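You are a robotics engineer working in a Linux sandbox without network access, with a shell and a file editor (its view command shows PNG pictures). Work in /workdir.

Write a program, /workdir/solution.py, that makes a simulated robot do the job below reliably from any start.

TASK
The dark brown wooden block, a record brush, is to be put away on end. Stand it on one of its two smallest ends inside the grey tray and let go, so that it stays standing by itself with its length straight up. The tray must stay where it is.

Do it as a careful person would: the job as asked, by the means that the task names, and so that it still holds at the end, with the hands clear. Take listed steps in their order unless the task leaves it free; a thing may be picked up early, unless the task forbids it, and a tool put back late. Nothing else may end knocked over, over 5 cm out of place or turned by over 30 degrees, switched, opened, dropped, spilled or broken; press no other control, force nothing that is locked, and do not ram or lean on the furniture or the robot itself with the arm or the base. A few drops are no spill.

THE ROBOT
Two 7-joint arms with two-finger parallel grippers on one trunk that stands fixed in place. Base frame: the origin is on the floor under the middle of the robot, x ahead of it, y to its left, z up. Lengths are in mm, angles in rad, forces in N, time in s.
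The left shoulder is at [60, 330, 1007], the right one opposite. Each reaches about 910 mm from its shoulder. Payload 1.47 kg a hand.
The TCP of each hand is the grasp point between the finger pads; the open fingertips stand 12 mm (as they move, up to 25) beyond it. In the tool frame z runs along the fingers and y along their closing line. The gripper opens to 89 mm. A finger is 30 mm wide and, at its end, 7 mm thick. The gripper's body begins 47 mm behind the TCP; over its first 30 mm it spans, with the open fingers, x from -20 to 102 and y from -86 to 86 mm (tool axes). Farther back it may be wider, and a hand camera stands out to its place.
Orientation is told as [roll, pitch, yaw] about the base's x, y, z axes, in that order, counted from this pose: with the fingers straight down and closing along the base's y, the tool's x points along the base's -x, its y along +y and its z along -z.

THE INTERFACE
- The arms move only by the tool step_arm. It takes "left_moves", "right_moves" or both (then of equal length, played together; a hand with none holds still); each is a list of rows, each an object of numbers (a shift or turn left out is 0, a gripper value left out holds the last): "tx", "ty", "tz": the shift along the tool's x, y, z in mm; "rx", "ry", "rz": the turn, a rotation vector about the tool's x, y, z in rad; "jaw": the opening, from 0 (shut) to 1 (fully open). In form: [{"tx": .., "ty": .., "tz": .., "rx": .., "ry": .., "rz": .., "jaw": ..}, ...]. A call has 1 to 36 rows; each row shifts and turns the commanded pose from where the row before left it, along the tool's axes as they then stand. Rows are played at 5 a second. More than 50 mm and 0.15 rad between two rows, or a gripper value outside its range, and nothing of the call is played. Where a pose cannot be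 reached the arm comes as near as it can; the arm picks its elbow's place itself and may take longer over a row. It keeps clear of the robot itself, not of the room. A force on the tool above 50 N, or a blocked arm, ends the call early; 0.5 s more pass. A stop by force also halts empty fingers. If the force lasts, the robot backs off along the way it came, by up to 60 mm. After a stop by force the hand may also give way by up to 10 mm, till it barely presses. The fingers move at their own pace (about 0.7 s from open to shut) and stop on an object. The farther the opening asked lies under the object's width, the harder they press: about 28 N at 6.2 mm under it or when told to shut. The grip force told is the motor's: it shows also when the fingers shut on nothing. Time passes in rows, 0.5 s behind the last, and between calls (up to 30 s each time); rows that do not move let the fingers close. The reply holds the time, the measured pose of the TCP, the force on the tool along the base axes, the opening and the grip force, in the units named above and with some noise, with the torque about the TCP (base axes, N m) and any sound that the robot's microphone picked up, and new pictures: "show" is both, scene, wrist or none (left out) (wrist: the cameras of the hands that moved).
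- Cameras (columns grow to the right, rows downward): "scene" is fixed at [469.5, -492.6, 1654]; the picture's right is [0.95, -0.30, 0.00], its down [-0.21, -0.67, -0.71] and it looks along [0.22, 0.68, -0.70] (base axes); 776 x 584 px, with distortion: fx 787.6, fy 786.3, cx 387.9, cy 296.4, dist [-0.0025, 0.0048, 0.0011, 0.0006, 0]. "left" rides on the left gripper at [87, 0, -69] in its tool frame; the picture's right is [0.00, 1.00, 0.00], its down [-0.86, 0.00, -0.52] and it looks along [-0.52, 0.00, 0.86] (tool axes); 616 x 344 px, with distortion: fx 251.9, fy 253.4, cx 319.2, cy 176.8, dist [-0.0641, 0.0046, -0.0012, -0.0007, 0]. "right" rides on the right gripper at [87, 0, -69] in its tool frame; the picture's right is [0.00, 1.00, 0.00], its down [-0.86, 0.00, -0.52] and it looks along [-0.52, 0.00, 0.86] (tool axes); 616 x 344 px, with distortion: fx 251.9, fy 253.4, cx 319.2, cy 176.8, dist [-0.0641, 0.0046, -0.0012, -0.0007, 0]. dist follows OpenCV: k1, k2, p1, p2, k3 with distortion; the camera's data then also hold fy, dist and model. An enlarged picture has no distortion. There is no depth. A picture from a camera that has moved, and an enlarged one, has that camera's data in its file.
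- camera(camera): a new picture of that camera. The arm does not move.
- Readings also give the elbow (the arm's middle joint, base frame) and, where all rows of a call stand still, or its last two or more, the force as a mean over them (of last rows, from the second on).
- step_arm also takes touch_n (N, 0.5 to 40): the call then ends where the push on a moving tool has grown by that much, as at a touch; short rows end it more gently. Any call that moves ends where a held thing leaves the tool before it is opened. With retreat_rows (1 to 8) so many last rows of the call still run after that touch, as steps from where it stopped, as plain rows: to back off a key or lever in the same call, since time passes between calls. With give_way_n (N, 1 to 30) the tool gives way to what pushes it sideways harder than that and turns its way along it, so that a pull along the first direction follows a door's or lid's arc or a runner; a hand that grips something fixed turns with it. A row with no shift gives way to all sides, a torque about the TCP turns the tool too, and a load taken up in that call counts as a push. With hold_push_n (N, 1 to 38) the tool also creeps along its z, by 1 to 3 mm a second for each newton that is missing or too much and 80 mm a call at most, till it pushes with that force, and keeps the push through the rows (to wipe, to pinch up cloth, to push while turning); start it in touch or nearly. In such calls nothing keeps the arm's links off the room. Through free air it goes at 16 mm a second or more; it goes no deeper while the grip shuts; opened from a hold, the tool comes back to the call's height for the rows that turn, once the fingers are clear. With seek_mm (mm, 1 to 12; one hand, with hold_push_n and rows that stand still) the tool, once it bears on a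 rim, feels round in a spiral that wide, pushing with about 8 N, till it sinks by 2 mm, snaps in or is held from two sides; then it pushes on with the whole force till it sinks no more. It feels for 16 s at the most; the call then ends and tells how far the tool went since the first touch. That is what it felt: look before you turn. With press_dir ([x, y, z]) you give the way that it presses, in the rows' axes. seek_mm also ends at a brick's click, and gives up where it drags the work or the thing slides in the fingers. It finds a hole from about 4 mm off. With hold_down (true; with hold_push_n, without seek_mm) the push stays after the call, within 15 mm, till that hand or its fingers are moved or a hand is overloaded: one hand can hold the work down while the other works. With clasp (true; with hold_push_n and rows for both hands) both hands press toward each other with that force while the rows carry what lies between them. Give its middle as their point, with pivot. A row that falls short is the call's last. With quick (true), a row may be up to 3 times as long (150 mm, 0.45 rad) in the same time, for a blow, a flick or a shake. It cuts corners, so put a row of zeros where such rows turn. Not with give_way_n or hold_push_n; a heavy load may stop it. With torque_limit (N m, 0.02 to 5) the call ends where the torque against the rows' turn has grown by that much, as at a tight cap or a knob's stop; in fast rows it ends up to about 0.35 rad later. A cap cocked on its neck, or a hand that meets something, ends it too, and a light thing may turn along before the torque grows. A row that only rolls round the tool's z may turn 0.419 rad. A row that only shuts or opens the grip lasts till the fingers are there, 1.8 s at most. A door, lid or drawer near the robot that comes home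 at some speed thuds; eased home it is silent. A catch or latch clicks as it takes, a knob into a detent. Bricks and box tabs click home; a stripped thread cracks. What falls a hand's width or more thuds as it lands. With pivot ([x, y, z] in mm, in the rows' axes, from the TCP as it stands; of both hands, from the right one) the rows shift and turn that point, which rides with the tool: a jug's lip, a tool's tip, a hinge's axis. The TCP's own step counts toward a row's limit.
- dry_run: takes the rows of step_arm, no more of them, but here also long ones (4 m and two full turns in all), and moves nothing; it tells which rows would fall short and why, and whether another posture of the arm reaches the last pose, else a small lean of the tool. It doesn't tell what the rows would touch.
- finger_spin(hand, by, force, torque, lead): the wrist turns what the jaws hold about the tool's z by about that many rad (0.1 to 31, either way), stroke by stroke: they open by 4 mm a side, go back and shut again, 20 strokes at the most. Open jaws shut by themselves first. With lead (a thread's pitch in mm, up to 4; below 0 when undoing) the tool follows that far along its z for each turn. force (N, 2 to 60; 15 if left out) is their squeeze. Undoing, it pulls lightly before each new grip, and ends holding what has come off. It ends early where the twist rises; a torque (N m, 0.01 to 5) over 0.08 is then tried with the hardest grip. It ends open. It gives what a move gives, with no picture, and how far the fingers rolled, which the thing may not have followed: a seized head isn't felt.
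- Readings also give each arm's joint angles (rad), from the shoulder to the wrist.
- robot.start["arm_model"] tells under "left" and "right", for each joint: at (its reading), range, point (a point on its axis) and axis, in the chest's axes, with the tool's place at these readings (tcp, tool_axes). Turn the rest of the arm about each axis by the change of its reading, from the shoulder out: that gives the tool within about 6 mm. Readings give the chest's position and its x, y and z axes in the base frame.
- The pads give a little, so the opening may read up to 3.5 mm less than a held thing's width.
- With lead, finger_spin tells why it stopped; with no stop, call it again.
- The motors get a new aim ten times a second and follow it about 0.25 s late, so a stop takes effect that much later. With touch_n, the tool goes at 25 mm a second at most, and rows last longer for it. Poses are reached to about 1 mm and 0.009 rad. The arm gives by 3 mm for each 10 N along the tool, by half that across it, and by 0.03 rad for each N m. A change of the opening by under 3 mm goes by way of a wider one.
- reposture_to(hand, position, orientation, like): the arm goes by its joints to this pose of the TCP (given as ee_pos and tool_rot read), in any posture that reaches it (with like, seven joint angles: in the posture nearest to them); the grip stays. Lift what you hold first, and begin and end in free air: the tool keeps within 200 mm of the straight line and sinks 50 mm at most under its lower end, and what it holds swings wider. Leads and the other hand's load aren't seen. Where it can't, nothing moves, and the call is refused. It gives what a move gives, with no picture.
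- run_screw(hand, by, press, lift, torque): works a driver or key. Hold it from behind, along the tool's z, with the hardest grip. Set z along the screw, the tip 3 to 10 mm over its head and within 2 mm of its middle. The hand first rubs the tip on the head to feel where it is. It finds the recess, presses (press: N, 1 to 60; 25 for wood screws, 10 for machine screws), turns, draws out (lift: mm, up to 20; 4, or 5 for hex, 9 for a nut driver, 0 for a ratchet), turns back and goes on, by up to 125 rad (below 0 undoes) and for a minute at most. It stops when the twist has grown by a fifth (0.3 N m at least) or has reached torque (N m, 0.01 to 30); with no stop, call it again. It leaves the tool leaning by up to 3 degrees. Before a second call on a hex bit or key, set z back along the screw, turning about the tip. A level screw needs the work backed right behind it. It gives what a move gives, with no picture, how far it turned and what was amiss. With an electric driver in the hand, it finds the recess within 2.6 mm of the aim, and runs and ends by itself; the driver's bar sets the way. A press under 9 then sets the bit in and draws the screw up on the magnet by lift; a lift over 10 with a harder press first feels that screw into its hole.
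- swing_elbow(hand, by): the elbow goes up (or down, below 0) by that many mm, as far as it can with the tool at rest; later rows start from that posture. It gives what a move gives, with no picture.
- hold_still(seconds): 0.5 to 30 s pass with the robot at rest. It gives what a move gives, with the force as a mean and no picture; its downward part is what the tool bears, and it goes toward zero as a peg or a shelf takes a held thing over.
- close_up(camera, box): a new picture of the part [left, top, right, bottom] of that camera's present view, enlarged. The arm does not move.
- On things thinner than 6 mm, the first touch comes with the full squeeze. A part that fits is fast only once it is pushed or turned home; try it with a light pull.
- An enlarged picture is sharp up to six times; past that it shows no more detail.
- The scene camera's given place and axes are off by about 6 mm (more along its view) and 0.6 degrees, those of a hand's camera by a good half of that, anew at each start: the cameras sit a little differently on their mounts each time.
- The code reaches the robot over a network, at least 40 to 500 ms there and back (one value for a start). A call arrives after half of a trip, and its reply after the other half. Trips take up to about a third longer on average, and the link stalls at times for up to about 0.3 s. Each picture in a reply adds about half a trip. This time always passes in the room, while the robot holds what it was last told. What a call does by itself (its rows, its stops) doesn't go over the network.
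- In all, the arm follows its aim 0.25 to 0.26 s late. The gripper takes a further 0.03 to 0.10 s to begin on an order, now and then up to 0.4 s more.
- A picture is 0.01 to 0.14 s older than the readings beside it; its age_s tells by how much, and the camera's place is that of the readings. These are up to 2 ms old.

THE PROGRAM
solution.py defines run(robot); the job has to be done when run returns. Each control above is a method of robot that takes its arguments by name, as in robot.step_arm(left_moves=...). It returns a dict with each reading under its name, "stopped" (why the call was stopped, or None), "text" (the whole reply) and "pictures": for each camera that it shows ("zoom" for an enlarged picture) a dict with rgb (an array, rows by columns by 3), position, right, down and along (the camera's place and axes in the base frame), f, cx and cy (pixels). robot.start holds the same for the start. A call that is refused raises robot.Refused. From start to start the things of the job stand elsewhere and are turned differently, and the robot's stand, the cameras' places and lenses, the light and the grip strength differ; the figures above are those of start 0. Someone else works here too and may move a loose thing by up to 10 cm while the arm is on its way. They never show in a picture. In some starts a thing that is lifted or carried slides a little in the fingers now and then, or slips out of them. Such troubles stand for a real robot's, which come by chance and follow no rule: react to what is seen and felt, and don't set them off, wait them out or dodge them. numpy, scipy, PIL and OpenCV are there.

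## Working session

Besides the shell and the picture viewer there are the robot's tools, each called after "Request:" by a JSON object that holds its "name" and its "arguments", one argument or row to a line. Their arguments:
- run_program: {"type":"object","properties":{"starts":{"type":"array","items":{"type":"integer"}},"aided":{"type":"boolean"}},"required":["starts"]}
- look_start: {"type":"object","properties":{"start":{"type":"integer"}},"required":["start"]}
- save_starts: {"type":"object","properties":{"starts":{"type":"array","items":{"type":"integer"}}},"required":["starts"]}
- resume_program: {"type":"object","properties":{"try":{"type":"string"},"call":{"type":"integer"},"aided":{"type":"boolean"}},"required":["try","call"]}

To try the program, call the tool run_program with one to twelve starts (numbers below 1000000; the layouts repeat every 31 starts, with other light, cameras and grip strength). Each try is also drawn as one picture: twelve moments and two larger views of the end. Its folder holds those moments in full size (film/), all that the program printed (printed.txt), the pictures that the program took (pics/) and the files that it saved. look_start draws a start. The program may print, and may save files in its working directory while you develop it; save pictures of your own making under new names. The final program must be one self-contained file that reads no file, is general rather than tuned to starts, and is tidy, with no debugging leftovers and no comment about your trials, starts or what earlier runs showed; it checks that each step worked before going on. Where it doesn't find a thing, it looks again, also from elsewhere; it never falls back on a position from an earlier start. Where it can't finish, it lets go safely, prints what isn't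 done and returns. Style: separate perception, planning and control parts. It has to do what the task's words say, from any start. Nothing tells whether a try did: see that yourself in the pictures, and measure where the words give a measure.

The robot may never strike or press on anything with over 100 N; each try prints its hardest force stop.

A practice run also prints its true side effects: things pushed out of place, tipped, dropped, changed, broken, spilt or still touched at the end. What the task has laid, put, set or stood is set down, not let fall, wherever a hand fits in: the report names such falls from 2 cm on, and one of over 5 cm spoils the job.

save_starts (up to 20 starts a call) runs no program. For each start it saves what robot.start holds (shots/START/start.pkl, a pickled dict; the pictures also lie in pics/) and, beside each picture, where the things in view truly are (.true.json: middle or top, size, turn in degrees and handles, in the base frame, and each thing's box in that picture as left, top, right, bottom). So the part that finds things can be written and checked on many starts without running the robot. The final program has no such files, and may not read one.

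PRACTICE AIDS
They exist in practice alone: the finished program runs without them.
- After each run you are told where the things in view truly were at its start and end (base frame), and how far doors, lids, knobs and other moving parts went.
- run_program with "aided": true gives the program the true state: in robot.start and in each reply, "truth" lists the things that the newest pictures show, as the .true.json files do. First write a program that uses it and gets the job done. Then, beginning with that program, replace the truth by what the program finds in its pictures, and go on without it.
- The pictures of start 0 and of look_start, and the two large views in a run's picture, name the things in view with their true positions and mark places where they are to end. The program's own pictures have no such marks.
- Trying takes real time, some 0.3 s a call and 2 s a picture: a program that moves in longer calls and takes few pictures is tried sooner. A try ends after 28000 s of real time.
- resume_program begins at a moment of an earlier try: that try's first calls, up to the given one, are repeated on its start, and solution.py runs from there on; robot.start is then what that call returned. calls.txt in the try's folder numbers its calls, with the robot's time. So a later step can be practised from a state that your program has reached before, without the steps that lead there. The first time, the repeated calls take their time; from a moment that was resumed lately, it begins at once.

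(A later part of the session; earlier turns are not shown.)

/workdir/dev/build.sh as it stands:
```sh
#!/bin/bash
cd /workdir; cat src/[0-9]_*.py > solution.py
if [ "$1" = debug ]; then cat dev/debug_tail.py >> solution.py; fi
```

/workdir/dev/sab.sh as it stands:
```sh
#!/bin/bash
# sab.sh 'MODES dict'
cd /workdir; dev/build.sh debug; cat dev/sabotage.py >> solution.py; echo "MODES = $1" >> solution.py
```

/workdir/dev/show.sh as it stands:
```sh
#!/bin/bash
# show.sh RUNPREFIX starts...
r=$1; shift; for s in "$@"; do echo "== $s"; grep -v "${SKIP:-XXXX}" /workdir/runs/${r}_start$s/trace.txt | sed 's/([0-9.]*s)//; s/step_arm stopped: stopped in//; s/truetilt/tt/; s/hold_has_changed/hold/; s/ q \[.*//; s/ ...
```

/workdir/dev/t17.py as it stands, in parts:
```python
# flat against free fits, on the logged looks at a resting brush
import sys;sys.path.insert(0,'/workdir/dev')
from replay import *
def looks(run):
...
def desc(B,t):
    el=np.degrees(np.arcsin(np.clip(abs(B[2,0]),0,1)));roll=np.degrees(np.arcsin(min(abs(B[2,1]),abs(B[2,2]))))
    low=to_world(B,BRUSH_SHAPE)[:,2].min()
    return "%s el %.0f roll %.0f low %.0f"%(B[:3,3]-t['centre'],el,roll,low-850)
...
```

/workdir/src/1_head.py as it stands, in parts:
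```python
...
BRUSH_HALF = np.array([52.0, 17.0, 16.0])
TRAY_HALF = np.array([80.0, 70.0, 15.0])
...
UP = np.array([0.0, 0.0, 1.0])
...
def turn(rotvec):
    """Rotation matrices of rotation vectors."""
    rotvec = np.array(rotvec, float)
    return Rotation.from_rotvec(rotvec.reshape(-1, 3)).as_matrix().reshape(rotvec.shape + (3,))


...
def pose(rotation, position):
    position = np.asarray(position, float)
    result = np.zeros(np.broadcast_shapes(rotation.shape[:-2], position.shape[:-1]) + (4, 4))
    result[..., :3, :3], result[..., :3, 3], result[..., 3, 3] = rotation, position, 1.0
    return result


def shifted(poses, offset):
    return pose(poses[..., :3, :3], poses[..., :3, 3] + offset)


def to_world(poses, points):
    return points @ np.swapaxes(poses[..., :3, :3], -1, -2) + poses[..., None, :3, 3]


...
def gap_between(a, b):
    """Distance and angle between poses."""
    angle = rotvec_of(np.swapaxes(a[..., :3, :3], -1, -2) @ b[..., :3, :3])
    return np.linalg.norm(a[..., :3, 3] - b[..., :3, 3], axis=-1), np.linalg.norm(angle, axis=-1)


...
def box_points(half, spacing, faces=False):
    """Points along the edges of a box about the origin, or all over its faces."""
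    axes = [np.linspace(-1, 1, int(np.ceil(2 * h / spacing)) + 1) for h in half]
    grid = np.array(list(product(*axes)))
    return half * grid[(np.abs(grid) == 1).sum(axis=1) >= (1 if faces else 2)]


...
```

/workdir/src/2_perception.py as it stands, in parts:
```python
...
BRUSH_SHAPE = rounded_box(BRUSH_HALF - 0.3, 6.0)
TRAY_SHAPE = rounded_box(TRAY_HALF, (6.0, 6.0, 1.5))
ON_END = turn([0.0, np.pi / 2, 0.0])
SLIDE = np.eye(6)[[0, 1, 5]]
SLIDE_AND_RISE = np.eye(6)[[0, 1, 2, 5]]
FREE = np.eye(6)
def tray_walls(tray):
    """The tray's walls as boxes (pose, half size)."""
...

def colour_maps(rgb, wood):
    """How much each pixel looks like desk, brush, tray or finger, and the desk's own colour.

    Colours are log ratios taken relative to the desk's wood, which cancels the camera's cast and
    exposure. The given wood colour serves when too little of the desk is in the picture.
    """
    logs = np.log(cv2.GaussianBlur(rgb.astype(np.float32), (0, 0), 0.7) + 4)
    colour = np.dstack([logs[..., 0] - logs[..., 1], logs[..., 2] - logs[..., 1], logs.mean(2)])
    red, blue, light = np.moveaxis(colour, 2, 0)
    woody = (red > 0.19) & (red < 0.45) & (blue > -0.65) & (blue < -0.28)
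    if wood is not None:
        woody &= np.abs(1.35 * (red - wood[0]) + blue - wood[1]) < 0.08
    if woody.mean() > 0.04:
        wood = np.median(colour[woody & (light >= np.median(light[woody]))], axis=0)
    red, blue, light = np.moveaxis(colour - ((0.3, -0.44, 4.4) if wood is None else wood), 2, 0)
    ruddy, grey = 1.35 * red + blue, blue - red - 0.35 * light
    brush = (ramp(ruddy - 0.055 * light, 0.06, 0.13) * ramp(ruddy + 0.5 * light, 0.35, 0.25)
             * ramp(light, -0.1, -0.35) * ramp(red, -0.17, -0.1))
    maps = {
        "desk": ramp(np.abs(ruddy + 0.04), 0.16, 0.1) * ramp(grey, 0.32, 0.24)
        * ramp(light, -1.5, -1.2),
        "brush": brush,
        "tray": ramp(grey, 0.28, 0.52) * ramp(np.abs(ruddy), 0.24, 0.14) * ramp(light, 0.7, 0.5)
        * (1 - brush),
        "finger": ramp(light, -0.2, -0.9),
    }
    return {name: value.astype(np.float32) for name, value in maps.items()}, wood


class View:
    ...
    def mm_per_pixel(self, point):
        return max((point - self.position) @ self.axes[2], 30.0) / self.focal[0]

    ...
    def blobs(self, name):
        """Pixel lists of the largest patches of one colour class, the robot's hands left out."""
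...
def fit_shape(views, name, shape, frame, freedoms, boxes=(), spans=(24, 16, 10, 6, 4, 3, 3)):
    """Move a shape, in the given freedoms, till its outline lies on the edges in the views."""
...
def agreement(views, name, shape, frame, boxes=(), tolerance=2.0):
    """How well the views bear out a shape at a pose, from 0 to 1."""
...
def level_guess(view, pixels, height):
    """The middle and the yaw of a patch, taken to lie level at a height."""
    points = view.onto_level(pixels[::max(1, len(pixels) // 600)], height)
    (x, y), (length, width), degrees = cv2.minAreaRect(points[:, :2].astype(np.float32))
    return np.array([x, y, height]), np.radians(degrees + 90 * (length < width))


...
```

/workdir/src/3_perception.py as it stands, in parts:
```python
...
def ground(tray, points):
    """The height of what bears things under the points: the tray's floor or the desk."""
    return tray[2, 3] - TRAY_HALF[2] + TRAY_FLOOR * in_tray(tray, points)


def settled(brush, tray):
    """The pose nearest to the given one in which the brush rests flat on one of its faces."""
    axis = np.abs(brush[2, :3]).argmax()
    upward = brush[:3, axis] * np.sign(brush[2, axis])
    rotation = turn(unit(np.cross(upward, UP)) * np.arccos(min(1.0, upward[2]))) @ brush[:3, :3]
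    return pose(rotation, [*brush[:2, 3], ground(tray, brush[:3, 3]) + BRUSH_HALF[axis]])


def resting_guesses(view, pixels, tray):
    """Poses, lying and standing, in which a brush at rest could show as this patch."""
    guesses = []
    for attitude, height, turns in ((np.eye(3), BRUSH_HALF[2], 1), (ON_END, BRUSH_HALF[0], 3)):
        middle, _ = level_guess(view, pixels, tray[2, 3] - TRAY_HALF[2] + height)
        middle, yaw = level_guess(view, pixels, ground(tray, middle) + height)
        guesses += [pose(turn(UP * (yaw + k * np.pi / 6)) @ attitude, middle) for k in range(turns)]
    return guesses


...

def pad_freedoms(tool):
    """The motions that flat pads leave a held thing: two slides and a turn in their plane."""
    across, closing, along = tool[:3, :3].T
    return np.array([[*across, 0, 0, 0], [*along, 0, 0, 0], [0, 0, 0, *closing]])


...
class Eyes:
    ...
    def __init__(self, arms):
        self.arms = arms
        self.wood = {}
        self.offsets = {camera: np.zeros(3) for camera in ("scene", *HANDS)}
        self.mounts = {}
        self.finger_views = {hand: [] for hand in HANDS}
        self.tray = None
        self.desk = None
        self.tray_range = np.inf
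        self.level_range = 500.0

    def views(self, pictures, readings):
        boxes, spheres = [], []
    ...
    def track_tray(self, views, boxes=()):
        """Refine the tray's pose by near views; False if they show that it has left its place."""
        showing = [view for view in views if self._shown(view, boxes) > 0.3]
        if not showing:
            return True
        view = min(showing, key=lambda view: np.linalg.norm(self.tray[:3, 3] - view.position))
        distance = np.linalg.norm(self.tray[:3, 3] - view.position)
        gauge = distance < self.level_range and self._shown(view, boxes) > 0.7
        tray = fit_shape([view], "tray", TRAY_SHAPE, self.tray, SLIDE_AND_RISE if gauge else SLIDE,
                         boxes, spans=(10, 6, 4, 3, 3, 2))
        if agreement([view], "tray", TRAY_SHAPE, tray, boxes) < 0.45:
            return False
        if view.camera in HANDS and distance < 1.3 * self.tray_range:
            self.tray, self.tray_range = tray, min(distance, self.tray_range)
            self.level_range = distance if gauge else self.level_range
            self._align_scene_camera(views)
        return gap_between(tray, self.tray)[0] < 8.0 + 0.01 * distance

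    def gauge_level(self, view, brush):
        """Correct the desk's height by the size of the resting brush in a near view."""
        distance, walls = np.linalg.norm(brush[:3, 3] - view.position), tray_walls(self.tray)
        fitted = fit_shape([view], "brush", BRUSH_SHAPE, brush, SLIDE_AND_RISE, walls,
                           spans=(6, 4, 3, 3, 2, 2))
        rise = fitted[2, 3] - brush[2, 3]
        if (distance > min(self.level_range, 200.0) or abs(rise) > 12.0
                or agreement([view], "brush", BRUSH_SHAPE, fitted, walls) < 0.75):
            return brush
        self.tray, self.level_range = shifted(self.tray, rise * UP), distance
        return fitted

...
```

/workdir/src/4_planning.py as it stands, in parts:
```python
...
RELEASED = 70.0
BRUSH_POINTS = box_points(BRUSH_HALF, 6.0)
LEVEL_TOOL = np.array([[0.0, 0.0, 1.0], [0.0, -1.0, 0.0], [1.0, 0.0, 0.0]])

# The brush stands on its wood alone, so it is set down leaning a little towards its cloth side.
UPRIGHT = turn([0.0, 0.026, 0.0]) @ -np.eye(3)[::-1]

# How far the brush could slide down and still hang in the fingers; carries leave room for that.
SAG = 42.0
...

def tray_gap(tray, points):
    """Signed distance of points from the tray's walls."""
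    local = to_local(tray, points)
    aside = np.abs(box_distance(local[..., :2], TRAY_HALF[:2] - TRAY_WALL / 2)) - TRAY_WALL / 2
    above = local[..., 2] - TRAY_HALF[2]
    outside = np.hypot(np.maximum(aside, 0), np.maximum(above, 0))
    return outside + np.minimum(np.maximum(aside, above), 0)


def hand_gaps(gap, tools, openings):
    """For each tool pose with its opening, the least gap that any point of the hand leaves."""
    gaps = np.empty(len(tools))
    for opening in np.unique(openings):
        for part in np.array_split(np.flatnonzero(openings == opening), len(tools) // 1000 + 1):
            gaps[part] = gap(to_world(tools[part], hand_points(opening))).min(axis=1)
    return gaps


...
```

```bash
cd /workdir && python3 - <<'EOF'
p='src/3_perception.py'; s=open(p).read()
a=s.index('def resting_guesses'); b=s.index('def pad_freedoms')
new='''def propped(brush, tray):
    """Whether the brush is clearly tilted or raised, as when it rests on an edge or on a wall."""
    distance, angle = gap_between(brush, settled(brush, tray))
    corners = to_world(brush, BRUSH_SHAPE)
    sunk = (ground(tray, corners) - corners[:, 2]).max()
    return (angle > 0.15 or distance > 18.0) and sunk < 8.0


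def resting_guesses(views, tray):
    """Poses, lying and standing, in which a brush could show as the brown patches in the views."""
    guesses = []
    for view in views:
        for pixels, (attitude, height, turns) in product(view.blobs("brush"), RESTING):
            middle, _ = level_guess(view, pixels, tray[2, 3] - TRAY_HALF[2] + height)
            middle, yaw = level_guess(view, pixels, ground(tray, middle) + height)
            area = len(pixels) * view.mm_per_pixel(middle) ** 2
            if 400 < area < 14000 and np.linalg.norm(middle - tray[:3, 3]) < 700:
                guesses += [pose(turn(UP * (yaw + k * np.pi / 6)) @ attitude, middle)
                            for k in range(turns)]
    return guesses


def propped_guesses(brush):
    """Tilted and raised poses that may look like the given flat one."""
    if abs(brush[2, 0]) > 0.7:
        return [brush @ pose(turn(0.2 * side * axis), np.zeros(3))
                for axis, side in product(np.eye(3)[1:], (-1, 1))]
    across = np.cross(UP, brush[:3, 0])
    tilts = [0.35 * across, -0.35 * across, 0.6 * brush[:3, 0], np.zeros(3)]
    return [pose(turn(tilt) @ brush[:3, :3], brush[:3, 3] + 18.0 * UP) for tilt in tilts]


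def find_brush(views, tray, expected=None):
    """The pose of the brush at rest, or None. A flat pose is preferred to a propped one."""
    walls = tray_walls(tray)

    def fits(guesses, freedoms):
        poses = [fit_shape(views, "brush", BRUSH_SHAPE, guess, freedoms, walls) for guess in guesses]
        scored = [(agreement(views, "brush", BRUSH_SHAPE, brush, walls), brush) for brush in poses]
        return sorted(scored, key=lambda fit: -fit[0])

    known = [] if expected is None else [expected]
    flat = fits([settled(brush, tray) for brush in known], SLIDE)
    if not flat or flat[0][0] < 0.7:
        flat = fits([brush for _, brush in flat] + resting_guesses(views, tray), SLIDE)
    if not flat:
        return None
    known = [brush for brush in known if propped(brush, tray)]
    if flat[0][0] > 0.8 and abs(flat[0][1][2, 0]) < 0.7 and not known:
        return flat[0][1]
    likely = [next((brush for _, brush in flat if (abs(brush[2, 0]) > 0.7) == standing), None)
              for standing in (False, True)]
    guesses = known + [guess for brush in likely if brush is not None
                       for guess in propped_guesses(brush)]
    options = flat[:1]
    for freedoms, starts, doubt in ((SLIDE_AND_RISE, known, 0.0), (FREE, guesses, 0.04)):
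        for score, brush in fits(starts, freedoms):
            if not propped(brush, tray):
                options.append((min(score - 0.15, 0.4), settled(brush, tray)))
            elif abs(brush[2, 0]) > 0.9:
                options.append((score, brush))
            else:
                at_wall = tray_gap(tray, to_world(brush, BRUSH_POINTS)).min() < 8.0
                options.append((score - doubt - (0.03 if at_wall else 0.15), brush))
    score, brush = max(options, key=lambda option: option[0])
    return brush if score > 0.35 else None


'''
s=s[:a]+new+s[b:]
old='''        self.tray, self.level_range = shifted(self.tray, rise * UP), distance
'''
new2='''        self.tray = shifted(self.tray, rise * self.sight_line / self.sight_line[2])
        self.level_range = distance
'''
assert old in s; s=s.replace(old,new2)
old='''            self.tray, self.tray_range = tray, min(distance, self.tray_range)
'''
new2='''            self.tray, self.tray_range = tray, min(distance, self.tray_range)
            self.sight_line = tray[:3, 3] - view.position
'''
assert old in s; s=s.replace(old,new2)
old='''        self.level_range = 500.0
'''
new2='''        self.level_range = 500.0
        self.sight_line = -UP
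'''
assert old in s; s=s.replace(old,new2)
old='''        if (distance > min(self.level_range, 200.0) or abs(rise) > 12.0
'''
new2='''        if (distance > min(self.level_range, 200.0) or abs(rise) > 12.0 or propped(brush, self.tray)
'''
assert old in s; s=s.replace(old,new2)
open(p,'w').write(s)

p='src/2_perception.py'; s=open(p).read()
s=s.replace('''ON_END = turn([0.0, np.pi / 2, 0.0])
''','''BRUSH_POINTS = box_points(BRUSH_HALF, 6.0)

# The brush lying and standing: its attitude, the height of its middle, and how many yaws to try.
RESTING = ((np.eye(3), BRUSH_HALF[2], 1), (turn([0.0, np.pi / 2, 0.0]), BRUSH_HALF[0], 3))

# The freedoms of a fit, as rows of shifts and turns in the base frame.
''')
p4='src/4_planning.py'; s4=open(p4).read()
a=s4.index('def tray_gap'); b=s4.index('def hand_gaps')
fn=s4[a:b]; s4=s4[:a]+s4[b:]; s4=s4.replace('BRUSH_POINTS = box_points(BRUSH_HALF, 6.0)\n','')
s=s.replace('def colour_maps',fn+'def colour_maps')
open(p,'w').write(s); open(p4,'w').write(s4)
EOF
dev/build.sh && cat > dev/t18.py <<'EOF'
# the new find_brush on the logged looks
import sys,time;sys.path.insert(0,'/workdir/dev')
from t17 import *
verbose='-v' in sys.argv
for run in [a for a in sys.argv[1:] if a!='-v']:
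    print('==',run);last=None;lastt=None
    for g in looks(run):
        V,T,t=g['views'],g['tray'],g['truth'];W=tray_walls(T)
        exp=last if lastt is not None and np.linalg.norm(np.subtract(lastt['centre'],t['centre']))<2 else g['before']
        t0=time.time();B=find_brush(V,T,exp);dt=time.time()-t0
        if B is None: print(g['n'],'NONE');continue
        last,lastt=B,t
        bad=np.abs(B[:3,3]-t['centre']).max()>4 or propped(B,T)!=(min(t['tilt']%90,90-t['tilt']%90)>5)
        if verbose or bad: print(g['n'],''.join(v.camera[0] for v in V),'tt',t['tilt'],'%.2f'%agreement(V,'brush',BRUSH_SHAPE,B,W),desc(B,t),'propped' if propped(B,T) else '','%.1fs'%dt,'BAD' if bad else '')
EOF
python3 dev/t18.py -v 013_start0 013_start6 013_start13 013_start1; python3 dev/t18.py 012_start10 012_start26 012_start20 012_start12 012_start17 012_start18 012_start19 012_start23
```

```text
== 013_start0
7 slr tt 0 0.39 [ 2.4 -0.3 -8.7] el 0 roll 0 low -8  2.1s BAD
9 l tt 0 0.89 [ 0.8 -0.2 -2. ] el 0 roll 0 low -2  0.0s 
23 slr tt 162 0.69 [ 0.4  1.4 -2.4] el 19 roll 2 low 3 propped 1.8s 
29 slr tt 162 0.81 [ 2.3 -0.1  0. ] el 19 roll 2 low 6 propped 1.9s 
31 l tt 162 0.89 [ 0.8  1.4 -0.3] el 19 roll 2 low 6 propped 0.4s 
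37 slr tt 162 0.62 [-1.7 -0.4 -0.5] el 19 roll 2 low 5 propped 2.5s 
42 slr tt 162 0.66 [ 2.8  0.2 -0.4] el 19 roll 2 low 5 propped 2.0s 
44 l tt 162 0.90 [ 1.1  1.3 -0. ] el 19 roll 2 low 6 propped 0.4s 
50 slr tt 162 0.80 [-2.1 -0.2 -0.9] el 19 roll 2 low 5 propped 2.2s 
55 slr tt 162 0.66 [2.6 0.2 0.2] el 19 roll 2 low 6 propped 1.7s 
57 l tt 162 0.88 [ 0.9  1.4 -0.4] el 19 roll 2 low 5 propped 0.3s 
63 slr tt 162 0.78 [-2.1 -0.2 -0.7] el 19 roll 2 low 5 propped 1.8s 
68 slr tt 162 0.71 [ 2.6  0.2 -0. ] el 19 roll 2 low 6 propped 2.0s 
70 l tt 162 0.88 [ 0.8  1.2 -0.5] el 19 roll 2 low 5 propped 0.3s 
76 slr tt 162 0.77 [-2.5 -0.4 -0.6] el 19 roll 2 low 5 propped 1.6s 
== 013_start6
7 slr tt 0 0.85 [ 0.2  2.  -0.2] el 0 roll 0 low 0  0.1s 
9 r tt 0 0.88 [-0.3  0.8 -0.9] el 0 roll 0 low -1  0.0s 
24 slr tt 21 0.79 [ 0.7  1.5 -1.3] el 22 roll 3 low -0 propped 2.4s 
31 slr tt 21 0.93 [ 0.7 -0.3 -0.3] el 22 roll 3 low 1 propped 2.0s 
33 l tt 21 0.90 [ 0.  -0.5  0.6] el 22 roll 3 low 2 propped 0.4s 
35 l tt 21 0.89 [ 0.1 -0.2 -0.1] el 22 roll 3 low 1 propped 0.4s 
37 l tt 21 0.86 [ 0.1 -0.5 -0.9] el 22 roll 3 low -0 propped 0.4s 
41 l tt 21 0.84 [-0.  -0.8 -1.5] el 22 roll 3 low -1 propped 0.4s 
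43 l tt 21 0.90 [-0.1 -0.6 -0.9] el 22 roll 3 low -0 propped 0.4s 
45 l tt 21 0.88 [ 0.2 -0.5 -0.7] el 22 roll 3 low 0 propped 0.4s 
47 l tt 21 0.89 [ 0.  -0.8 -0.9] el 22 roll 3 low -0 propped 0.4s 
49 l tt 21 0.88 [ 0.  -0.7 -0.9] el 22 roll 3 low -0 propped 0.4s 
51 l tt 21 0.90 [ 0.1 -0.7 -0.9] el 22 roll 3 low 0 propped 0.5s 
53 l tt 21 0.88 [ 0.1 -0.4 -0.8] el 22 roll 3 low 0 propped 0.4s 
55 l tt 21 0.88 [ 0.2 -0.5 -1.2] el 22 roll 3 low -0 propped 0.4s 
== 013_start13
4 sl tt 0 0.56 [ 2.2 -3.5 -4.4] el 0 roll 0 low -4  0.8s BAD
6 l tt 0 0.88 [-0.4 -0.   0.8] el 0 roll 0 low 1  0.0s 
30 sl tt 76 0.75 [ 0.6  0.6 -1.4] el 75 roll 0 low 2 propped 1.0s 
32 sl tt 76 0.76 [ 0.6  0.6 -1.4] el 75 roll 0 low 2 propped 1.0s 
34 l tt 76 0.90 [ 1.   0.4 -0.9] el 75 roll 0 low 3 propped 0.1s 
36 l tt 76 0.90 [0.6 0.2 0.1] el 75 roll 0 low 4 propped 0.1s 
58 sl tt 90 0.74 [-2.2  0.3  0.9] el 90 roll 0 low 5  0.2s 
== 013_start1
7 slr tt 0 0.76 [0.9 0.1 0.9] el 0 roll 0 low 1  0.4s 
9 r tt 0 0.64 [ 0.6 -0.6  1.1] el 0 roll 0 low 1  0.5s 
22 slr tt 90 0.81 [-2.1 -0.2  0.1] el 0 roll 0 low 5  2.0s 
30 slr tt 90 0.81 [ 1.1 -1.   0.1] el 0 roll 0 low 5  0.1s 
32 l tt 90 0.86 [ 0.1 -0.7 -2.8] el 0 roll 0 low 3  0.0s 
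58 slr tt 90 0.80 [0.1 1.3 0.4] el 90 roll 0 low 5  0.4s 
== 012_start10
== 012_start26
== 012_start20
== 012_start12
== 012_start17
== 012_start18
== 012_start19
7 slr tt 0 0.89 [-5.9  1.5  7.3] el 0 roll 0 low 8  0.1s BAD
== 012_start23
```

```bash
cd /workdir && dev/sab.sh '{0:("drop",18), 6:("drop",14), 14:("drop",16), 15:("drop",12), 16:("drop",18), 21:("drop",10), 22:("lean",25), 24:("lean",-22), 25:("side",25), 27:("drop",15), 28:("drop",17), 29:("drop",13), 30:("drop",18)}'
```

```text
(no output)
```

Request:
{"name": "run_program", "arguments": {
  "starts": [0,6,14,15,16,21],
  "aided": true
}}

```text
start 0: the program ran to its end; ended at 104 s after 54 calls; force stops 0; side effects: none; picture: runs/014_start0/film.png
truly, at the start (base frame, mm): record brush middle [886.0, -11.0, 866.0], turned 150.0 degrees; recycling tray middle [651.0, 155.0, 865.0], turned 45.0 degrees; stapler arm middle [489.0, 261.0, 891.0], turned to -0.0 degrees (shut 0.0, open 9.0); stapler middle [488.0, 262.0, 866.0], turned -45.0 degrees; tape dispenser middle [339.0, 410.0, 886.0], turned -45.0 degrees
truly, at the end (base frame, mm): record brush middle [649.0, 157.0, 906.0], turned 44.0 degrees; recycling tray middle [650.0, 155.0, 865.0], turned 45.0 degrees; stapler arm middle [489.0, 261.0, 891.0], turned to -0.0 degrees (shut 0.0, open 9.0); stapler middle [488.0, 262.0, 866.0], turned -45.0 degrees; tape dispenser middle [339.0, 410.0, 886.0], turned -45.0 degrees; cash box lid middle [607.0, 579.0, 928.0], turned to -0.2 degrees (shut 0.0, open 100.0); cash box left latch middle [493.0, 567.0, 907.0], turned to 0.2 degrees (shut 0.0, open 100.0); cash box middle [595.0, 566.0, 879.0], turned -45.0 degrees
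truly, parts that move: stapler arm turns from 0 (shut) to 9 (open) degrees: -0 at the start, -0 to -0 on the way, -0 at the end; cash box lid turns from 0 (shut) to 100 (open) degrees: -0.2 at the start, -0.2 to -0.2 on the way, -0.2 at the end; cash box right latch turns from 0 (shut) to 100 (open) degrees: 0.2 at the start, 0.2 to 0.2 on the way, 0.2 at the end; cash box left latch turns from 0 (shut) to 100 (open) degrees: 0.2 at the start, 0.2 to 0.2 on the way, 0.2 at the end
Trying again: sabotage
Done: the brush stands on end in the tray.

start 6: the program ran to its end; ended at 142 s after 84 calls; force stops 0; side effects: none; picture: runs/014_start6/film.png
truly, at the start (base frame, mm): record brush middle [898.0, -84.0, 866.0], turned 123.0 degrees; recycling tray middle [686.0, 120.0, 865.0], turned 45.0 degrees; stapler arm middle [524.0, 225.0, 891.0], turned to -0.0 degrees (shut 0.0, open 9.0); tape dispenser middle [375.0, 375.0, 886.0], turned -45.0 degrees; stapler middle [523.0, 226.0, 866.0], turned -45.0 degrees; ink pad middle [262.0, 474.0, 856.0], turned -45.0 degrees; cash box right latch middle [631.0, 429.0, 907.0], turned to 0.2 degrees (shut 0.0, open 100.0)
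truly, at the end (base frame, mm): record brush middle [686.0, 119.0, 906.0], turned -19.0 degrees; recycling tray middle [685.0, 121.0, 865.0], turned 45.0 degrees; stapler arm middle [524.0, 225.0, 891.0], turned to -0.0 degrees (shut 0.0, open 9.0); stapler middle [523.0, 226.0, 866.0], turned -45.0 degrees; tape dispenser middle [375.0, 375.0, 886.0], turned -45.0 degrees; ink pad middle [262.0, 474.0, 856.0], turned -45.0 degrees; cash box left latch middle [528.0, 531.0, 907.0], turned to 0.2 degrees (shut 0.0, open 100.0); cash box right latch middle [631.0, 429.0, 907.0], turned to 0.2 degrees (shut 0.0, open 100.0); cash box lid middle [643.0, 543.0, 928.0], turned to -0.2 degrees (shut 0.0, open 100.0); postal scale tare button middle [410.0, 629.0, 869.0], slid to -0.0 (shut 0.0, open 2.0)
truly, parts that move: stapler arm turns from 0 (shut) to 9 (open) degrees: -0 at the start, -0 to -0 on the way, -0 at the end; cash box right latch turns from 0 (shut) to 100 (open) degrees: 0.2 at the start, 0.2 to 0.2 on the way, 0.2 at the end; cash box left latch turns from 0 (shut) to 100 (open) degrees: 0.2 at the start, 0.2 to 0.2 on the way, 0.2 at the end; cash box lid turns from 0 (shut) to 100 (open) degrees: -0.2 at the start, -0.2 to -0.2 on the way, -0.2 at the end; postal scale tare button slides from 0 (shut) to 2 (open) mm: -0 at the start, -0 to -0 on the way, -0 at the end
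Trying again: a move was stopped in row 13 (right hand): the held thing left the tool; the commanded pose is now the measured one
Trying again: sabotage
Done: the brush stands on end in the tray.

start 14: the program ran to its end; ended at 165 s after 93 calls; force stops 0; side effects: none; picture: runs/014_start14/film.png
truly, at the start (base frame, mm): record brush middle [806.0, 1.0, 866.0], turned -156.0 degrees; recycling tray middle [651.0, 155.0, 865.0], turned 45.0 degrees; stapler arm middle [489.0, 261.0, 891.0], turned to -0.0 degrees (shut 0.0, open 9.0); stapler middle [488.0, 262.0, 866.0], turned -45.0 degrees; cash box right latch middle [595.0, 464.0, 907.0], turned to 0.2 degrees (shut 0.0, open 100.0); tape dispenser middle [339.0, 410.0, 886.0], turned -45.0 degrees; cash box left latch middle [493.0, 567.0, 907.0], turned to 0.2 degrees (shut 0.0, open 100.0); cash box lid middle [607.0, 579.0, 928.0], turned to -0.2 degrees (shut 0.0, open 100.0); cash box middle [595.0, 566.0, 879.0], turned -45.0 degrees; ink pad middle [226.0, 509.0, 856.0], turned -45.0 degrees; postal scale tare button middle [374.0, 664.0, 869.0], slid to -0.0 (shut 0.0, open 2.0)
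truly, at the end (base frame, mm): record brush middle [782.0, 65.0, 866.0], turned 105.0 degrees; recycling tray middle [651.0, 155.0, 865.0], turned 45.0 degrees; stapler arm middle [489.0, 261.0, 891.0], turned to -0.0 degrees (shut 0.0, open 9.0); stapler middle [488.0, 262.0, 866.0], turned -45.0 degrees; cash box right latch middle [595.0, 464.0, 907.0], turned to 0.2 degrees (shut 0.0, open 100.0)
truly, parts that move: stapler arm turns from 0 (shut) to 9 (open) degrees: -0 at the start, -0 to -0 on the way, -0 at the end; cash box right latch turns from 0 (shut) to 100 (open) degrees: 0.2 at the start, 0.2 to 0.2 on the way, 0.2 at the end; cash box left latch turns from 0 (shut) to 100 (open) degrees: 0.2 at the start, 0.2 to 0.2 on the way, 0.2 at the end; cash box lid turns from 0 (shut) to 100 (open) degrees: -0.2 at the start, -0.2 to -0.2 on the way, -0.2 at the end; postal scale tare button slides from 0 (shut) to 2 (open) mm: -0 at the start, -0 to -0 on the way, -0 at the end
Trying again: sabotage
Not done: the brush does not stand in the tray, because no way was found to grip the brush.

start 15: the program ran to its end; ended at 170 s after 129 calls; force stops 24, the hardest at 50 N; side effects: none; picture: runs/014_start15/film.png
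truly, at the start (base frame, mm): record brush middle [927.0, 103.0, 866.0], turned -177.0 degrees; recycling tray middle [651.0, 156.0, 865.0], turned 45.0 degrees; stapler arm middle [489.0, 261.0, 891.0], turned to -0.0 degrees (shut 0.0, open 9.0); stapler middle [488.0, 262.0, 866.0], turned -45.0 degrees; tape dispenser middle [339.0, 410.0, 886.0], turned -45.0 degrees; cash box right latch middle [595.0, 464.0, 907.0], turned to 0.2 degrees (shut 0.0, open 100.0); ink pad middle [226.0, 509.0, 856.0], turned -45.0 degrees
truly, at the end (base frame, mm): record brush middle [895.0, -36.0, 866.0], turned -86.0 degrees; recycling tray middle [651.0, 156.0, 865.0], turned 45.0 degrees; stapler arm middle [489.0, 261.0, 891.0], turned to -0.0 degrees (shut 0.0, open 9.0); tape dispenser middle [339.0, 410.0, 886.0], turned -45.0 degrees; stapler middle [488.0, 262.0, 866.0], turned -45.0 degrees; cash box right latch middle [595.0, 464.0, 907.0], turned to 0.2 degrees (shut 0.0, open 100.0); cash box left latch middle [493.0, 567.0, 907.0], turned to 0.2 degrees (shut 0.0, open 100.0); ink pad middle [226.0, 509.0, 856.0], turned -45.0 degrees; cash box lid middle [607.0, 579.0, 928.0], turned to -0.2 degrees (shut 0.0, open 100.0)
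truly, parts that move: stapler arm turns from 0 (shut) to 9 (open) degrees: -0 at the start, -0 to -0 on the way, -0 at the end; cash box right latch turns from 0 (shut) to 100 (open) degrees: 0.2 at the start, 0.2 to 0.2 on the way, 0.2 at the end; cash box lid turns from 0 (shut) to 100 (open) degrees: -0.2 at the start, -0.2 to -0.2 on the way, -0.2 at the end; cash box left latch turns from 0 (shut) to 100 (open) degrees: 0.2 at the start, 0.2 to 0.2 on the way, 0.2 at the end
gain: a move was stopped in row 2 (right hand): the force on the tool passed its limit at 50 N (the readings are from after the stop); the commanded pose is now the measured one
Trying again: a move was stopped in row 2 (right hand): the force on the tool passed its limit at 50 N (the readings are from after the stop); the commanded pose is now the measured one
Trying again: a move was stopped in row 4 (right hand): the force on the tool passed its limit at 50 N (the readings are from after the stop); the commanded pose is now the measured one
Trying again: a move was stopped in row 4 (right hand): the force on the tool passed its limit at 50 N (the readings are from after the stop); the commanded pose is now the measured one
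Trying again: a move was stopped in row 4 (right hand): the force on the tool passed its limit at 50 N (the readings are from after the stop); the commanded pose is now the measured one
Trying again: a move was stopped in row 2 (right hand): the force on the tool passed its limit at 50 N (the readings are from after the stop); the commanded pose is now the measured one
Trying again: a move was stopped in row 3 (right hand): the force on the tool passed its limit at 50 N (the readings are from after the stop); the commanded pose is now the measured one
Trying again: a move was stopped in row 4 (right hand): the force on the tool passed its limit at 50 N (the readings are from after the stop); the commanded pose is now the measured one
Trying again: a move was stopped in row 2 (right hand): the force on the tool passed its limit at 50 N (the readings are from after the stop); the commanded pose is now the measured one
Trying again: a move was stopped in row 4 (right hand): the force on the tool passed its limit at 50 N (the readings are from after the stop); the commanded pose is now the measured one
Trying again: a move was stopped in row 2 (right hand): the force on the tool passed its limit at 50 N (the readings are from after the stop); the commanded pose is now the measured one
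Trying again: a move was stopped in row 4 (right hand): the force on the tool passed its limit at 50 N (the readings are from after the stop); the commanded pose is now the measured one
Trying again: a move was stopped in row 4 (right hand): the force on the tool passed its limit at 50 N (the readings are from after the stop); the commanded pose is now the measured one
Not done: the brush does not stand in the tray, because it did not work in many attempts.

start 16: the program ran to its end; ended at 183 s after 87 calls; force stops 0; side effects: none; picture: runs/014_start16/film.png
truly, at the start (base frame, mm): record brush middle [849.0, 17.0, 866.0], turned -170.0 degrees; recycling tray middle [686.0, 120.0, 865.0], turned 45.0 degrees; stapler arm middle [524.0, 225.0, 891.0], turned to -0.0 degrees (shut 0.0, open 9.0); stapler middle [523.0, 226.0, 866.0], turned -45.0 degrees; tape dispenser middle [375.0, 375.0, 886.0], turned -45.0 degrees; ink pad middle [262.0, 474.0, 856.0], turned -45.0 degrees
truly, at the end (base frame, mm): record brush middle [686.0, 74.0, 886.0], turned -56.0 degrees; recycling tray middle [685.0, 118.0, 865.0], turned 45.0 degrees; stapler arm middle [524.0, 225.0, 891.0], turned to -0.0 degrees (shut 0.0, open 9.0); stapler middle [523.0, 226.0, 866.0], turned -45.0 degrees; cash box right latch middle [631.0, 429.0, 907.0], turned to 0.2 degrees (shut 0.0, open 100.0); tape dispenser middle [375.0, 375.0, 886.0], turned -45.0 degrees; cash box left latch middle [528.0, 531.0, 907.0], turned to 0.2 degrees (shut 0.0, open 100.0); cash box lid middle [643.0, 544.0, 928.0], turned to -0.2 degrees (shut 0.0, open 100.0); cash box middle [630.0, 531.0, 879.0], turned -45.0 degrees
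truly, parts that move: stapler arm turns from 0 (shut) to 9 (open) degrees: -0 at the start, -0 to -0 on the way, -0 at the end; cash box right latch turns from 0 (shut) to 100 (open) degrees: 0.2 at the start, 0.2 to 0.2 on the way, 0.2 at the end; cash box left latch turns from 0 (shut) to 100 (open) degrees: 0.2 at the start, 0.2 to 0.2 on the way, 0.2 at the end; cash box lid turns from 0 (shut) to 100 (open) degrees: -0.2 at the start, -0.2 to -0.2 on the way, -0.2 at the end; postal scale tare button slides from 0 (shut) to 2 (open) mm: -0 at the start, -0 to -0 on the way, -0 at the end
Trying again: sabotage
Not done: the brush does not stand in the tray, because no way was found to grip the brush.

start 21: the program ran to its end; ended at 87 s after 52 calls; force stops 0; side effects: none; picture: runs/014_start21/film.png
truly, at the start (base frame, mm): record brush middle [721.0, 5.0, 866.0], turned 39.0 degrees; recycling tray middle [686.0, 120.0, 865.0], turned 45.0 degrees; stapler arm middle [524.0, 225.0, 891.0], turned to -0.0 degrees (shut 0.0, open 9.0); tape dispenser middle [375.0, 375.0, 886.0], turned -45.0 degrees; stapler middle [523.0, 226.0, 866.0], turned -45.0 degrees; ink pad middle [262.0, 474.0, 856.0], turned -45.0 degrees
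truly, at the end (base frame, mm): record brush middle [688.0, 120.0, 906.0], turned 22.0 degrees; recycling tray middle [686.0, 120.0, 865.0], turned 45.0 degrees; stapler arm middle [524.0, 225.0, 891.0], turned to -0.0 degrees (shut 0.0, open 9.0); stapler middle [523.0, 226.0, 866.0], turned -45.0 degrees; cash box right latch middle [631.0, 429.0, 907.0], turned to 0.2 degrees (shut 0.0, open 100.0); tape dispenser middle [375.0, 375.0, 886.0], turned -45.0 degrees
truly, parts that move: stapler arm turns from 0 (shut) to 9 (open) degrees: -0 at the start, -0 to -0 on the way, -0 at the end; cash box right latch turns from 0 (shut) to 100 (open) degrees: 0.2 at the start, 0.2 to 0.2 on the way, 0.2 at the end; cash box lid turns from 0 (shut) to 100 (open) degrees: -0.2 at the start, -0.2 to -0.2 on the way, -0.2 at the end; cash box left latch turns from 0 (shut) to 100 (open) degrees: 0.2 at the start, 0.2 to 0.2 on the way, 0.2 at the end
Trying again: sabotage
Done: the brush stands on end in the tray.
```

```bash
cd /workdir && dev/show.sh 014 15 | head -40; dev/show.sh 014 14 | head -40;  dev/show.sh 014 16 | head -40
```

```text
== 15
cwd /workdir/runs/014_start15 start 15
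MODE ('drop', 12)
#0 survey : [925.2 102.1 866.6] yaw -177 el 0.0 | err [-1.8 -0.9 0.6] yaw -0.1 tt 0 tray [-1.7 -1.6 0.6]
#0 grasp : left d 14.0 h 29.7 sl 32.0 area 709 skew 6 open 89 slack 33 gap 29.2
#7 find_brush : [927.6 103.4 866.6] yaw -177 el 0.0 | err [0.6 0.4 0.6] yaw -0.1 tt 0 tray [-5.9 -2.4 0.6]
#7 grasp : left d 14.0 h 29.7 sl 32.0 area 709 skew 6 open 89 slack 31 gap 31.8
#9 find_brush : [927.2 102.5 865.4] yaw -177 el 0.0 | err [ 0.2 -0.5 -0.6] yaw 0.4 tt 0 tray [-4.7 -0.8 -0.6]
#9 grasp : left d 14.0 h 29.7 sl 32.0 area 709 skew 6 open 89 slack 31 gap 33.1
#13 straddle : True z 878.9
#15 choose_carry : upright True goal [639.3 165.8 943.8] head -57 slack 189 z [ 914.2 1025.2]
SABOTAGE dropped at [744.6 140.4 988.4]
#22 find_brush : [893.7 -33.6 865.4] yaw 94 el 0.0 | err [-1.3 2.4 -0.6] yaw -0.3 tt 0 tray [-0.6 0.3 -0.6]
#22 grasp : right d -2.0 h 28.4 sl 27.0 area 485 skew 48 open 89 slack 15 gap 168.2
#30 find_brush : [897. -34. 865.4] yaw 94 el 0.0 | err [ 2. 2. -0.6] yaw 0.0 tt 0 tray [-0.6 0.3 -0.6]
#30 grasp : right d -2.0 h 28.4 sl 27.0 area 485 skew 48 open 89 slack 11 gap 171.2
 #31 row 10 (right hand): the force on the tool passed its limit [0.1, -0.6, 0.9] [-0.1, 0.9, 1.1]
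#35 find_brush : [896.3 -34.1 865.4] yaw 94 el 0.0 | err [ 1.3 1.9 -0.6] yaw -0.2 tt 0 tray [-0.6 0.3 -0.6]
#35 grasp : right d -2.0 h 28.4 sl 27.0 area 485 skew 48 open 89 slack 12 gap 170.6
 #36 row 3 (right hand): the force on the tool passed its limit [0.1, -0.3, -0.9] [-2.1, 1.3, 0.1]
#39 find_brush : [896.5 -33.9 865.4] yaw 94 el 0.0 | err [ 1.5 2.1 -0.6] yaw -0.0 tt 0 tray [-0.6 0.3 -0.6]
#39 grasp : right d -2.0 h 28.4 sl 27.0 area 485 skew 48 open 89 slack 12 gap 170.7
 #40 row 2 (right hand): the force on the tool passed its limit [-0.7, 0.8, 0.0] [-0.9, -0.5, 0.8]
#43 find_brush : [896.3 -34.2 865.4] yaw 94 el 0.0 | err [ 1.3 1.8 -0.6] yaw -0.0 tt 0 tray [-0.6 0.3 -0.6]
#43 grasp : right d -2.0 h 28.4 sl 27.0 area 485 skew 48 open 89 slack 12 gap 170.8
 #44 row 3 (right hand): the force on the tool passed its limit [-0.5, -0.6, -0.2] [-3.4, 0.6, 0.0]
#48 find_brush : [896.6 -33.5 865.4] yaw 94 el 0.0 | err [ 1.6 2.5 -0.6] yaw -0.2 tt 0 tray [-0.6 0.3 -0.6]
#48 grasp : right d -2.0 h 28.4 sl 27.0 area 485 skew 48 open 89 slack 12 gap 170.3
 #49 row 3 (right hand): the force on the tool passed its limit [0.0, 0.7, -0.7] [0.1, -0.3, 0.4]
#52 find_brush : [896.1 -34.4 865.4] yaw 94 el 0.0 | err [ 1.1 1.6 -0.6] yaw -0.3 tt 0 tray [-0.6 0.3 -0.6]
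#52 grasp : right d -2.0 h 28.4 sl 27.0 area 485 skew 48 open 89 slack 12 gap 170.5
 #53 row 5 (right hand): the force on the tool passed its limit [-0.2, -0.5, -0.1] [0.4, 0.5, -0.2]
#56 find_brush : [896.5 -34. 865.4] yaw 94 el 0.0 | err [ 1.5 2. -0.6] yaw -0.1 tt 0 tray [-0.6 0.3 -0.6]
#56 grasp : right d -2.0 h 28.4 sl 27.0 area 485 skew 48 open 89 slack 12 gap 170.7
 #57 row 5 (right hand): the force on the tool passed its limit [-0.2, 0.3, 1.5] [-1.2, 1.1, 0.2]
#61 find_brush : [896.4 -33.5 865.4] yaw 94 el 0.0 | err [ 1.4 2.5 -0.6] yaw -0.2 tt 0 tray [-0.6 0.3 -0.6]
#61 grasp : right d -2.0 h 28.4 sl 27.0 area 485 skew 48 open 89 slack 12 gap 170.3
 #62 row 3 (right hand): the force on the tool passed its limit [0.0, -0.4, 1.0] [0.0, 0.8, -1.7]
#65 find_brush : [896.3 -34.1 865.4] yaw 94 el 0.0 | err [ 1.3 1.9 -0.6] yaw -0.2 tt 0 tray [-0.6 0.3 -0.6]
#65 grasp : right d -2.0 h 28.4 sl 27.0 area 485 skew 48 open 89 slack 12 gap 170.6
== 14
cwd /workdir/runs/014_start14 start 14
MODE ('drop', 16)
#0 survey : [804.4 -0.4 867.3] yaw -157 el 0.0 | err [-1.6 -1.4 1.3] yaw -1.1 tt 0 tray [-1.5 -0.1 1.3]
#0 grasp : right d 22.0 h 30.9 sl 38.0 area 723 skew 0 open 89 slack 105 gap 48.1
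#7 find_brush : [806.3 1.2 865.3] yaw -156 el 0.0 | err [ 0.3 0.2 -0.7] yaw 0.2 tt 0 tray [-0.5 1.7 -0.7]
#7 grasp : right d 22.0 h 30.9 sl 38.0 area 723 skew 0 open 89 slack 103 gap 49.4
#9 find_brush : [805.9 1.1 866.5] yaw -156 el 0.0 | err [-0.1 0.1 0.5] yaw -0.1 tt 0 tray [-0.4 0.8 0.5]
#9 grasp : right d 22.0 h 30.9 sl 38.0 area 723 skew 0 open 89 slack 103 gap 48.5
#13 straddle : True z 881.4
#15 choose_carry : upright True goal [648. 142. 936.9] head 79 slack 60 z [ 916.5 1018.3]
SABOTAGE dropped at [670.4 137.7 992.6]
#22 find_brush : [782. 63.5 866.5] yaw 104 el 0.0 | err [ 0. -1.5 0.5] yaw -1.0 tt 180 tray [ 0.5 -0.1 0.5]
#22 grasp : left d 22.0 h 31.9 sl 45.0 area 709 skew 6 open 89 slack 60 gap 11.8
#30 find_brush : [783.6 64.7 866.5] yaw 105 el 0.0 | err [ 1.6 -0.3 0.5] yaw -0.4 tt 180 tray [ 0.5 -0.1 0.5]
#30 grasp : left d 22.0 h 31.9 sl 45.0 area 709 skew 6 open 89 slack 60 gap 11.9
#32 find_brush : [782.2 64.6 866.5] yaw 105 el 0.0 | err [ 0.2 -0.4 0.5] yaw -0.5 tt 180 tray [ 0.5 -0.1 0.5]
#32 grasp : left d 22.0 h 31.9 sl 45.0 area 709 skew 6 open 89 slack 62 gap 11.8
#38 find_brush : [782.2 64.7 866.5] yaw 105 el 0.0 | err [ 0.2 -0.3 0.5] yaw -0.4 tt 180 tray [ 0.5 -0.1 0.5]
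#38 straddle : False z 927.9
#38 grasp : left d 22.0 h 31.9 sl 45.0 area 709 skew 6 open 89 slack 62 gap 11.8
#44 find_brush : [782.5 64.6 866.5] yaw 105 el 0.0 | err [ 0.5 -0.4 0.5] yaw -0.4 tt 180 tray [ 0.5 -0.1 0.5]
#44 straddle : False z 927.3
#44 grasp : left d 22.0 h 31.9 sl 45.0 area 709 skew 6 open 89 slack 62 gap 11.8
#50 find_brush : [782.2 64.5 866.5] yaw 105 el 0.0 | err [ 0.2 -0.5 0.5] yaw -0.4 tt 180 tray [ 0.5 -0.1 0.5]
#50 straddle : False z 926.1
#50 grasp : left d 22.0 h 31.9 sl 45.0 area 709 skew 6 open 89 slack 62 gap 11.8
#56 find_brush : [782.5 64.7 866.5] yaw 105 el 0.0 | err [ 0.5 -0.3 0.5] yaw -0.3 tt 180 tray [ 0.5 -0.1 0.5]
#56 straddle : False z 927.4
#56 grasp : left d 22.0 h 31.9 sl 45.0 area 709 skew 6 open 89 slack 62 gap 11.8
#62 find_brush : [782.3 64.8 866.5] yaw 105 el 0.0 | err [ 0.3 -0.2 0.5] yaw -0.3 tt 180 tray [ 0.5 -0.1 0.5]
#62 straddle : False z 927.4
#62 grasp : left d 22.0 h 31.9 sl 45.0 area 709 skew 6 open 89 slack 62 gap 11.8
#68 find_brush : [782. 64.6 866.5] yaw 105 el 0.0 | err [-0. -0.4 0.5] yaw -0.3 tt 180 tray [ 0.5 -0.1 0.5]
#68 straddle : False z 927.3
#68 grasp : left d 22.0 h 31.9 sl 45.0 area 709 skew 6 open 89 slack 62 gap 11.8
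#74 find_brush : [782.4 64.7 866.5] yaw 105 el 0.0 | err [ 0.4 -0.3 0.5] yaw -0.3 tt 180 tray [ 0.5 -0.1 0.5]
#74 straddle : False z 926.4
#74 grasp : left d 22.0 h 31.9 sl 45.0 area 709 skew 6 open 89 slack 62 gap 11.8
#80 find_brush : [782. 64.7 866.5] yaw 105 el 0.0 | err [ 0. -0.3 0.5] yaw -0.3 tt 180 tray [ 0.5 -0.1 0.5]
== 16
cwd /workdir/runs/014_start16 start 16
MODE ('drop', 18)
#0 survey : [855.4 18.8 861.3] yaw 10 el 0.0 | err [ 6.4 1.8 -4.7] yaw 0.4 tt 0 tray [ 5.4 1. -4.7]
#0 grasp : right d 22.0 h 30.9 sl 38.0 area 723 skew 0 open 89 slack 46 gap 19.0
#7 find_brush : [846.6 17.5 868.4] yaw 11 el 0.0 | err [-2.4 0.5 2.4] yaw 0.7 tt 0 tray [-1.3 1.3 2.4]
#7 grasp : right d 22.0 h 30.9 sl 38.0 area 723 skew 0 open 89 slack 55 gap 18.8
#9 find_brush : [847.9 17.3 865.2] yaw 10 el 0.0 | err [-1.1 0.3 -0.8] yaw 0.3 tt 0 tray [-1.7 3.1 -0.8]
#9 grasp : right d 22.0 h 30.9 sl 38.0 area 723 skew 0 open 89 slack 53 gap 20.6
#13 straddle : True z 879.4
#15 choose_carry : upright True goal [680.9 109.4 935.6] head 76 slack 54 z [ 915.2 1017. ]
SABOTAGE dropped at [684.8 123.5 986.4]
#22 find_brush : [684.9 74.8 886. ] yaw 126 el -23.4 | err [-1.1 0.8 -0. ] yaw 1.7 tt 90 tray [ 0.3 0.3 -0.8]
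#22 grasp : left d 22.0 h 34.9 sl 88.0 area 626 skew 18 open 89 slack 37 gap 10.3
#30 find_brush : [688. 76.4 884.9] yaw 124 el -20.4 | err [ 2. 2.4 -1.1] yaw -0.4 tt 90 tray [ 0.3 0.3 -0.8]
#30 grasp : right d 22.0 h 37.9 sl 45.0 area 471 skew 6 open 60 slack 35 gap 10.1
#37 find_brush : [687.9 75.3 883.8] yaw 123 el -19.0 | err [ 1.9 1.3 -2.2] yaw -0.7 tt 90 tray [ 0.3 0.3 -0.8]
#37 grasp : right d 22.0 h 35.7 sl 32.0 area 519 skew 30 open 89 slack 38 gap 11.7
#39 find_brush : [689.8 45.4 869.2] yaw 123 el 0.0 | err [ 3.8 -28.6 -16.8] yaw -1.4 tt 90 tray [-0.4 -0.2 -0.8]
#39 grasp : right d 22.0 h 42.9 sl 38.0 area 267 skew 24 open 89 slack 46 gap 6.1
#45 find_brush : [686.4 75.6 883.6] yaw 124 el -17.6 | err [ 0.4 1.6 -2.4] yaw -0.2 tt 90 tray [-0.4 -0.2 -0.8]
#45 grasp : right d 22.0 h 43.9 sl 45.0 area 257 skew 0 open 52 slack 58 gap 7.4
#50 find_brush : [687.6 75.4 884.1] yaw 123 el -18.9 | err [ 1.6 1.4 -1.9] yaw -1.0 tt 90 tray [-0.4 -0.2 -0.8]
#50 grasp : right d 30.0 h 30.9 sl 38.0 area 723 skew 30 open 89 slack 41 gap 8.7
#55 find_brush : [686.6 75.1 884.4] yaw 123 el -18.9 | err [ 0.6 1.1 -1.6] yaw -0.7 tt 90 tray [-0.4 -0.2 -0.8]
#55 grasp : right d 22.0 h 36.9 sl 38.0 area 490 skew 30 open 89 slack 41 gap 10.3
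#57 find_brush : [689.3 64.2 869.2] yaw 121 el 0.0 | err [ 3.3 -9.8 -16.8] yaw -3.5 tt 90 tray [-0.6 0.2 -0.8]
#57 grasp : left d 22.0 h 31.9 sl 45.0 area 709 skew 0 open 52 slack 182 gap 10.1
#65 find_brush : [687.5 75.1 885.6] yaw 124 el -18.9 | err [ 1.5 1.1 -0.4] yaw -0.4 tt 90 tray [-0.6 0.2 -0.8]
#65 grasp : right d 22.0 h 43.9 sl 45.0 area 257 skew 0 open 52 slack 62 gap 9.3
#72 find_brush : [688.1 75.4 883.3] yaw 123 el -19.0 | err [ 2.1 1.4 -2.7] yaw -0.9 tt 90 tray [-0.6 0.2 -0.8]
#72 grasp : right d 30.0 h 36.9 sl 38.0 area 490 skew 30 open 89 slack 35 gap 12.4
#77 find_brush : [686.3 75.2 885.1] yaw 123 el -19.0 | err [ 0.3 1.2 -0.9] yaw -0.7 tt 90 tray [-0.6 0.2 -0.8]
#77 grasp : right d 22.0 h 35.7 sl 32.0 area 519 skew 30 open 89 slack 44 gap 11.1
#79 find_brush : [688.8 65.8 869.2] yaw 121 el 0.0 | err [ 2.8 -8.2 -16.8] yaw -3.1 tt 90 tray [-0.3 -0.2 -0.8]
#79 grasp : left d 22.0 h 31.9 sl 45.0 area 709 skew 0 open 52 slack 184 gap 10.7
#87 find_brush : [687.6 75.1 885.8] yaw 124 el -18.3 | err [ 1.6 1.1 -0.2] yaw 0.2 tt 90 tray [-0.3 -0.2 -0.8]
```

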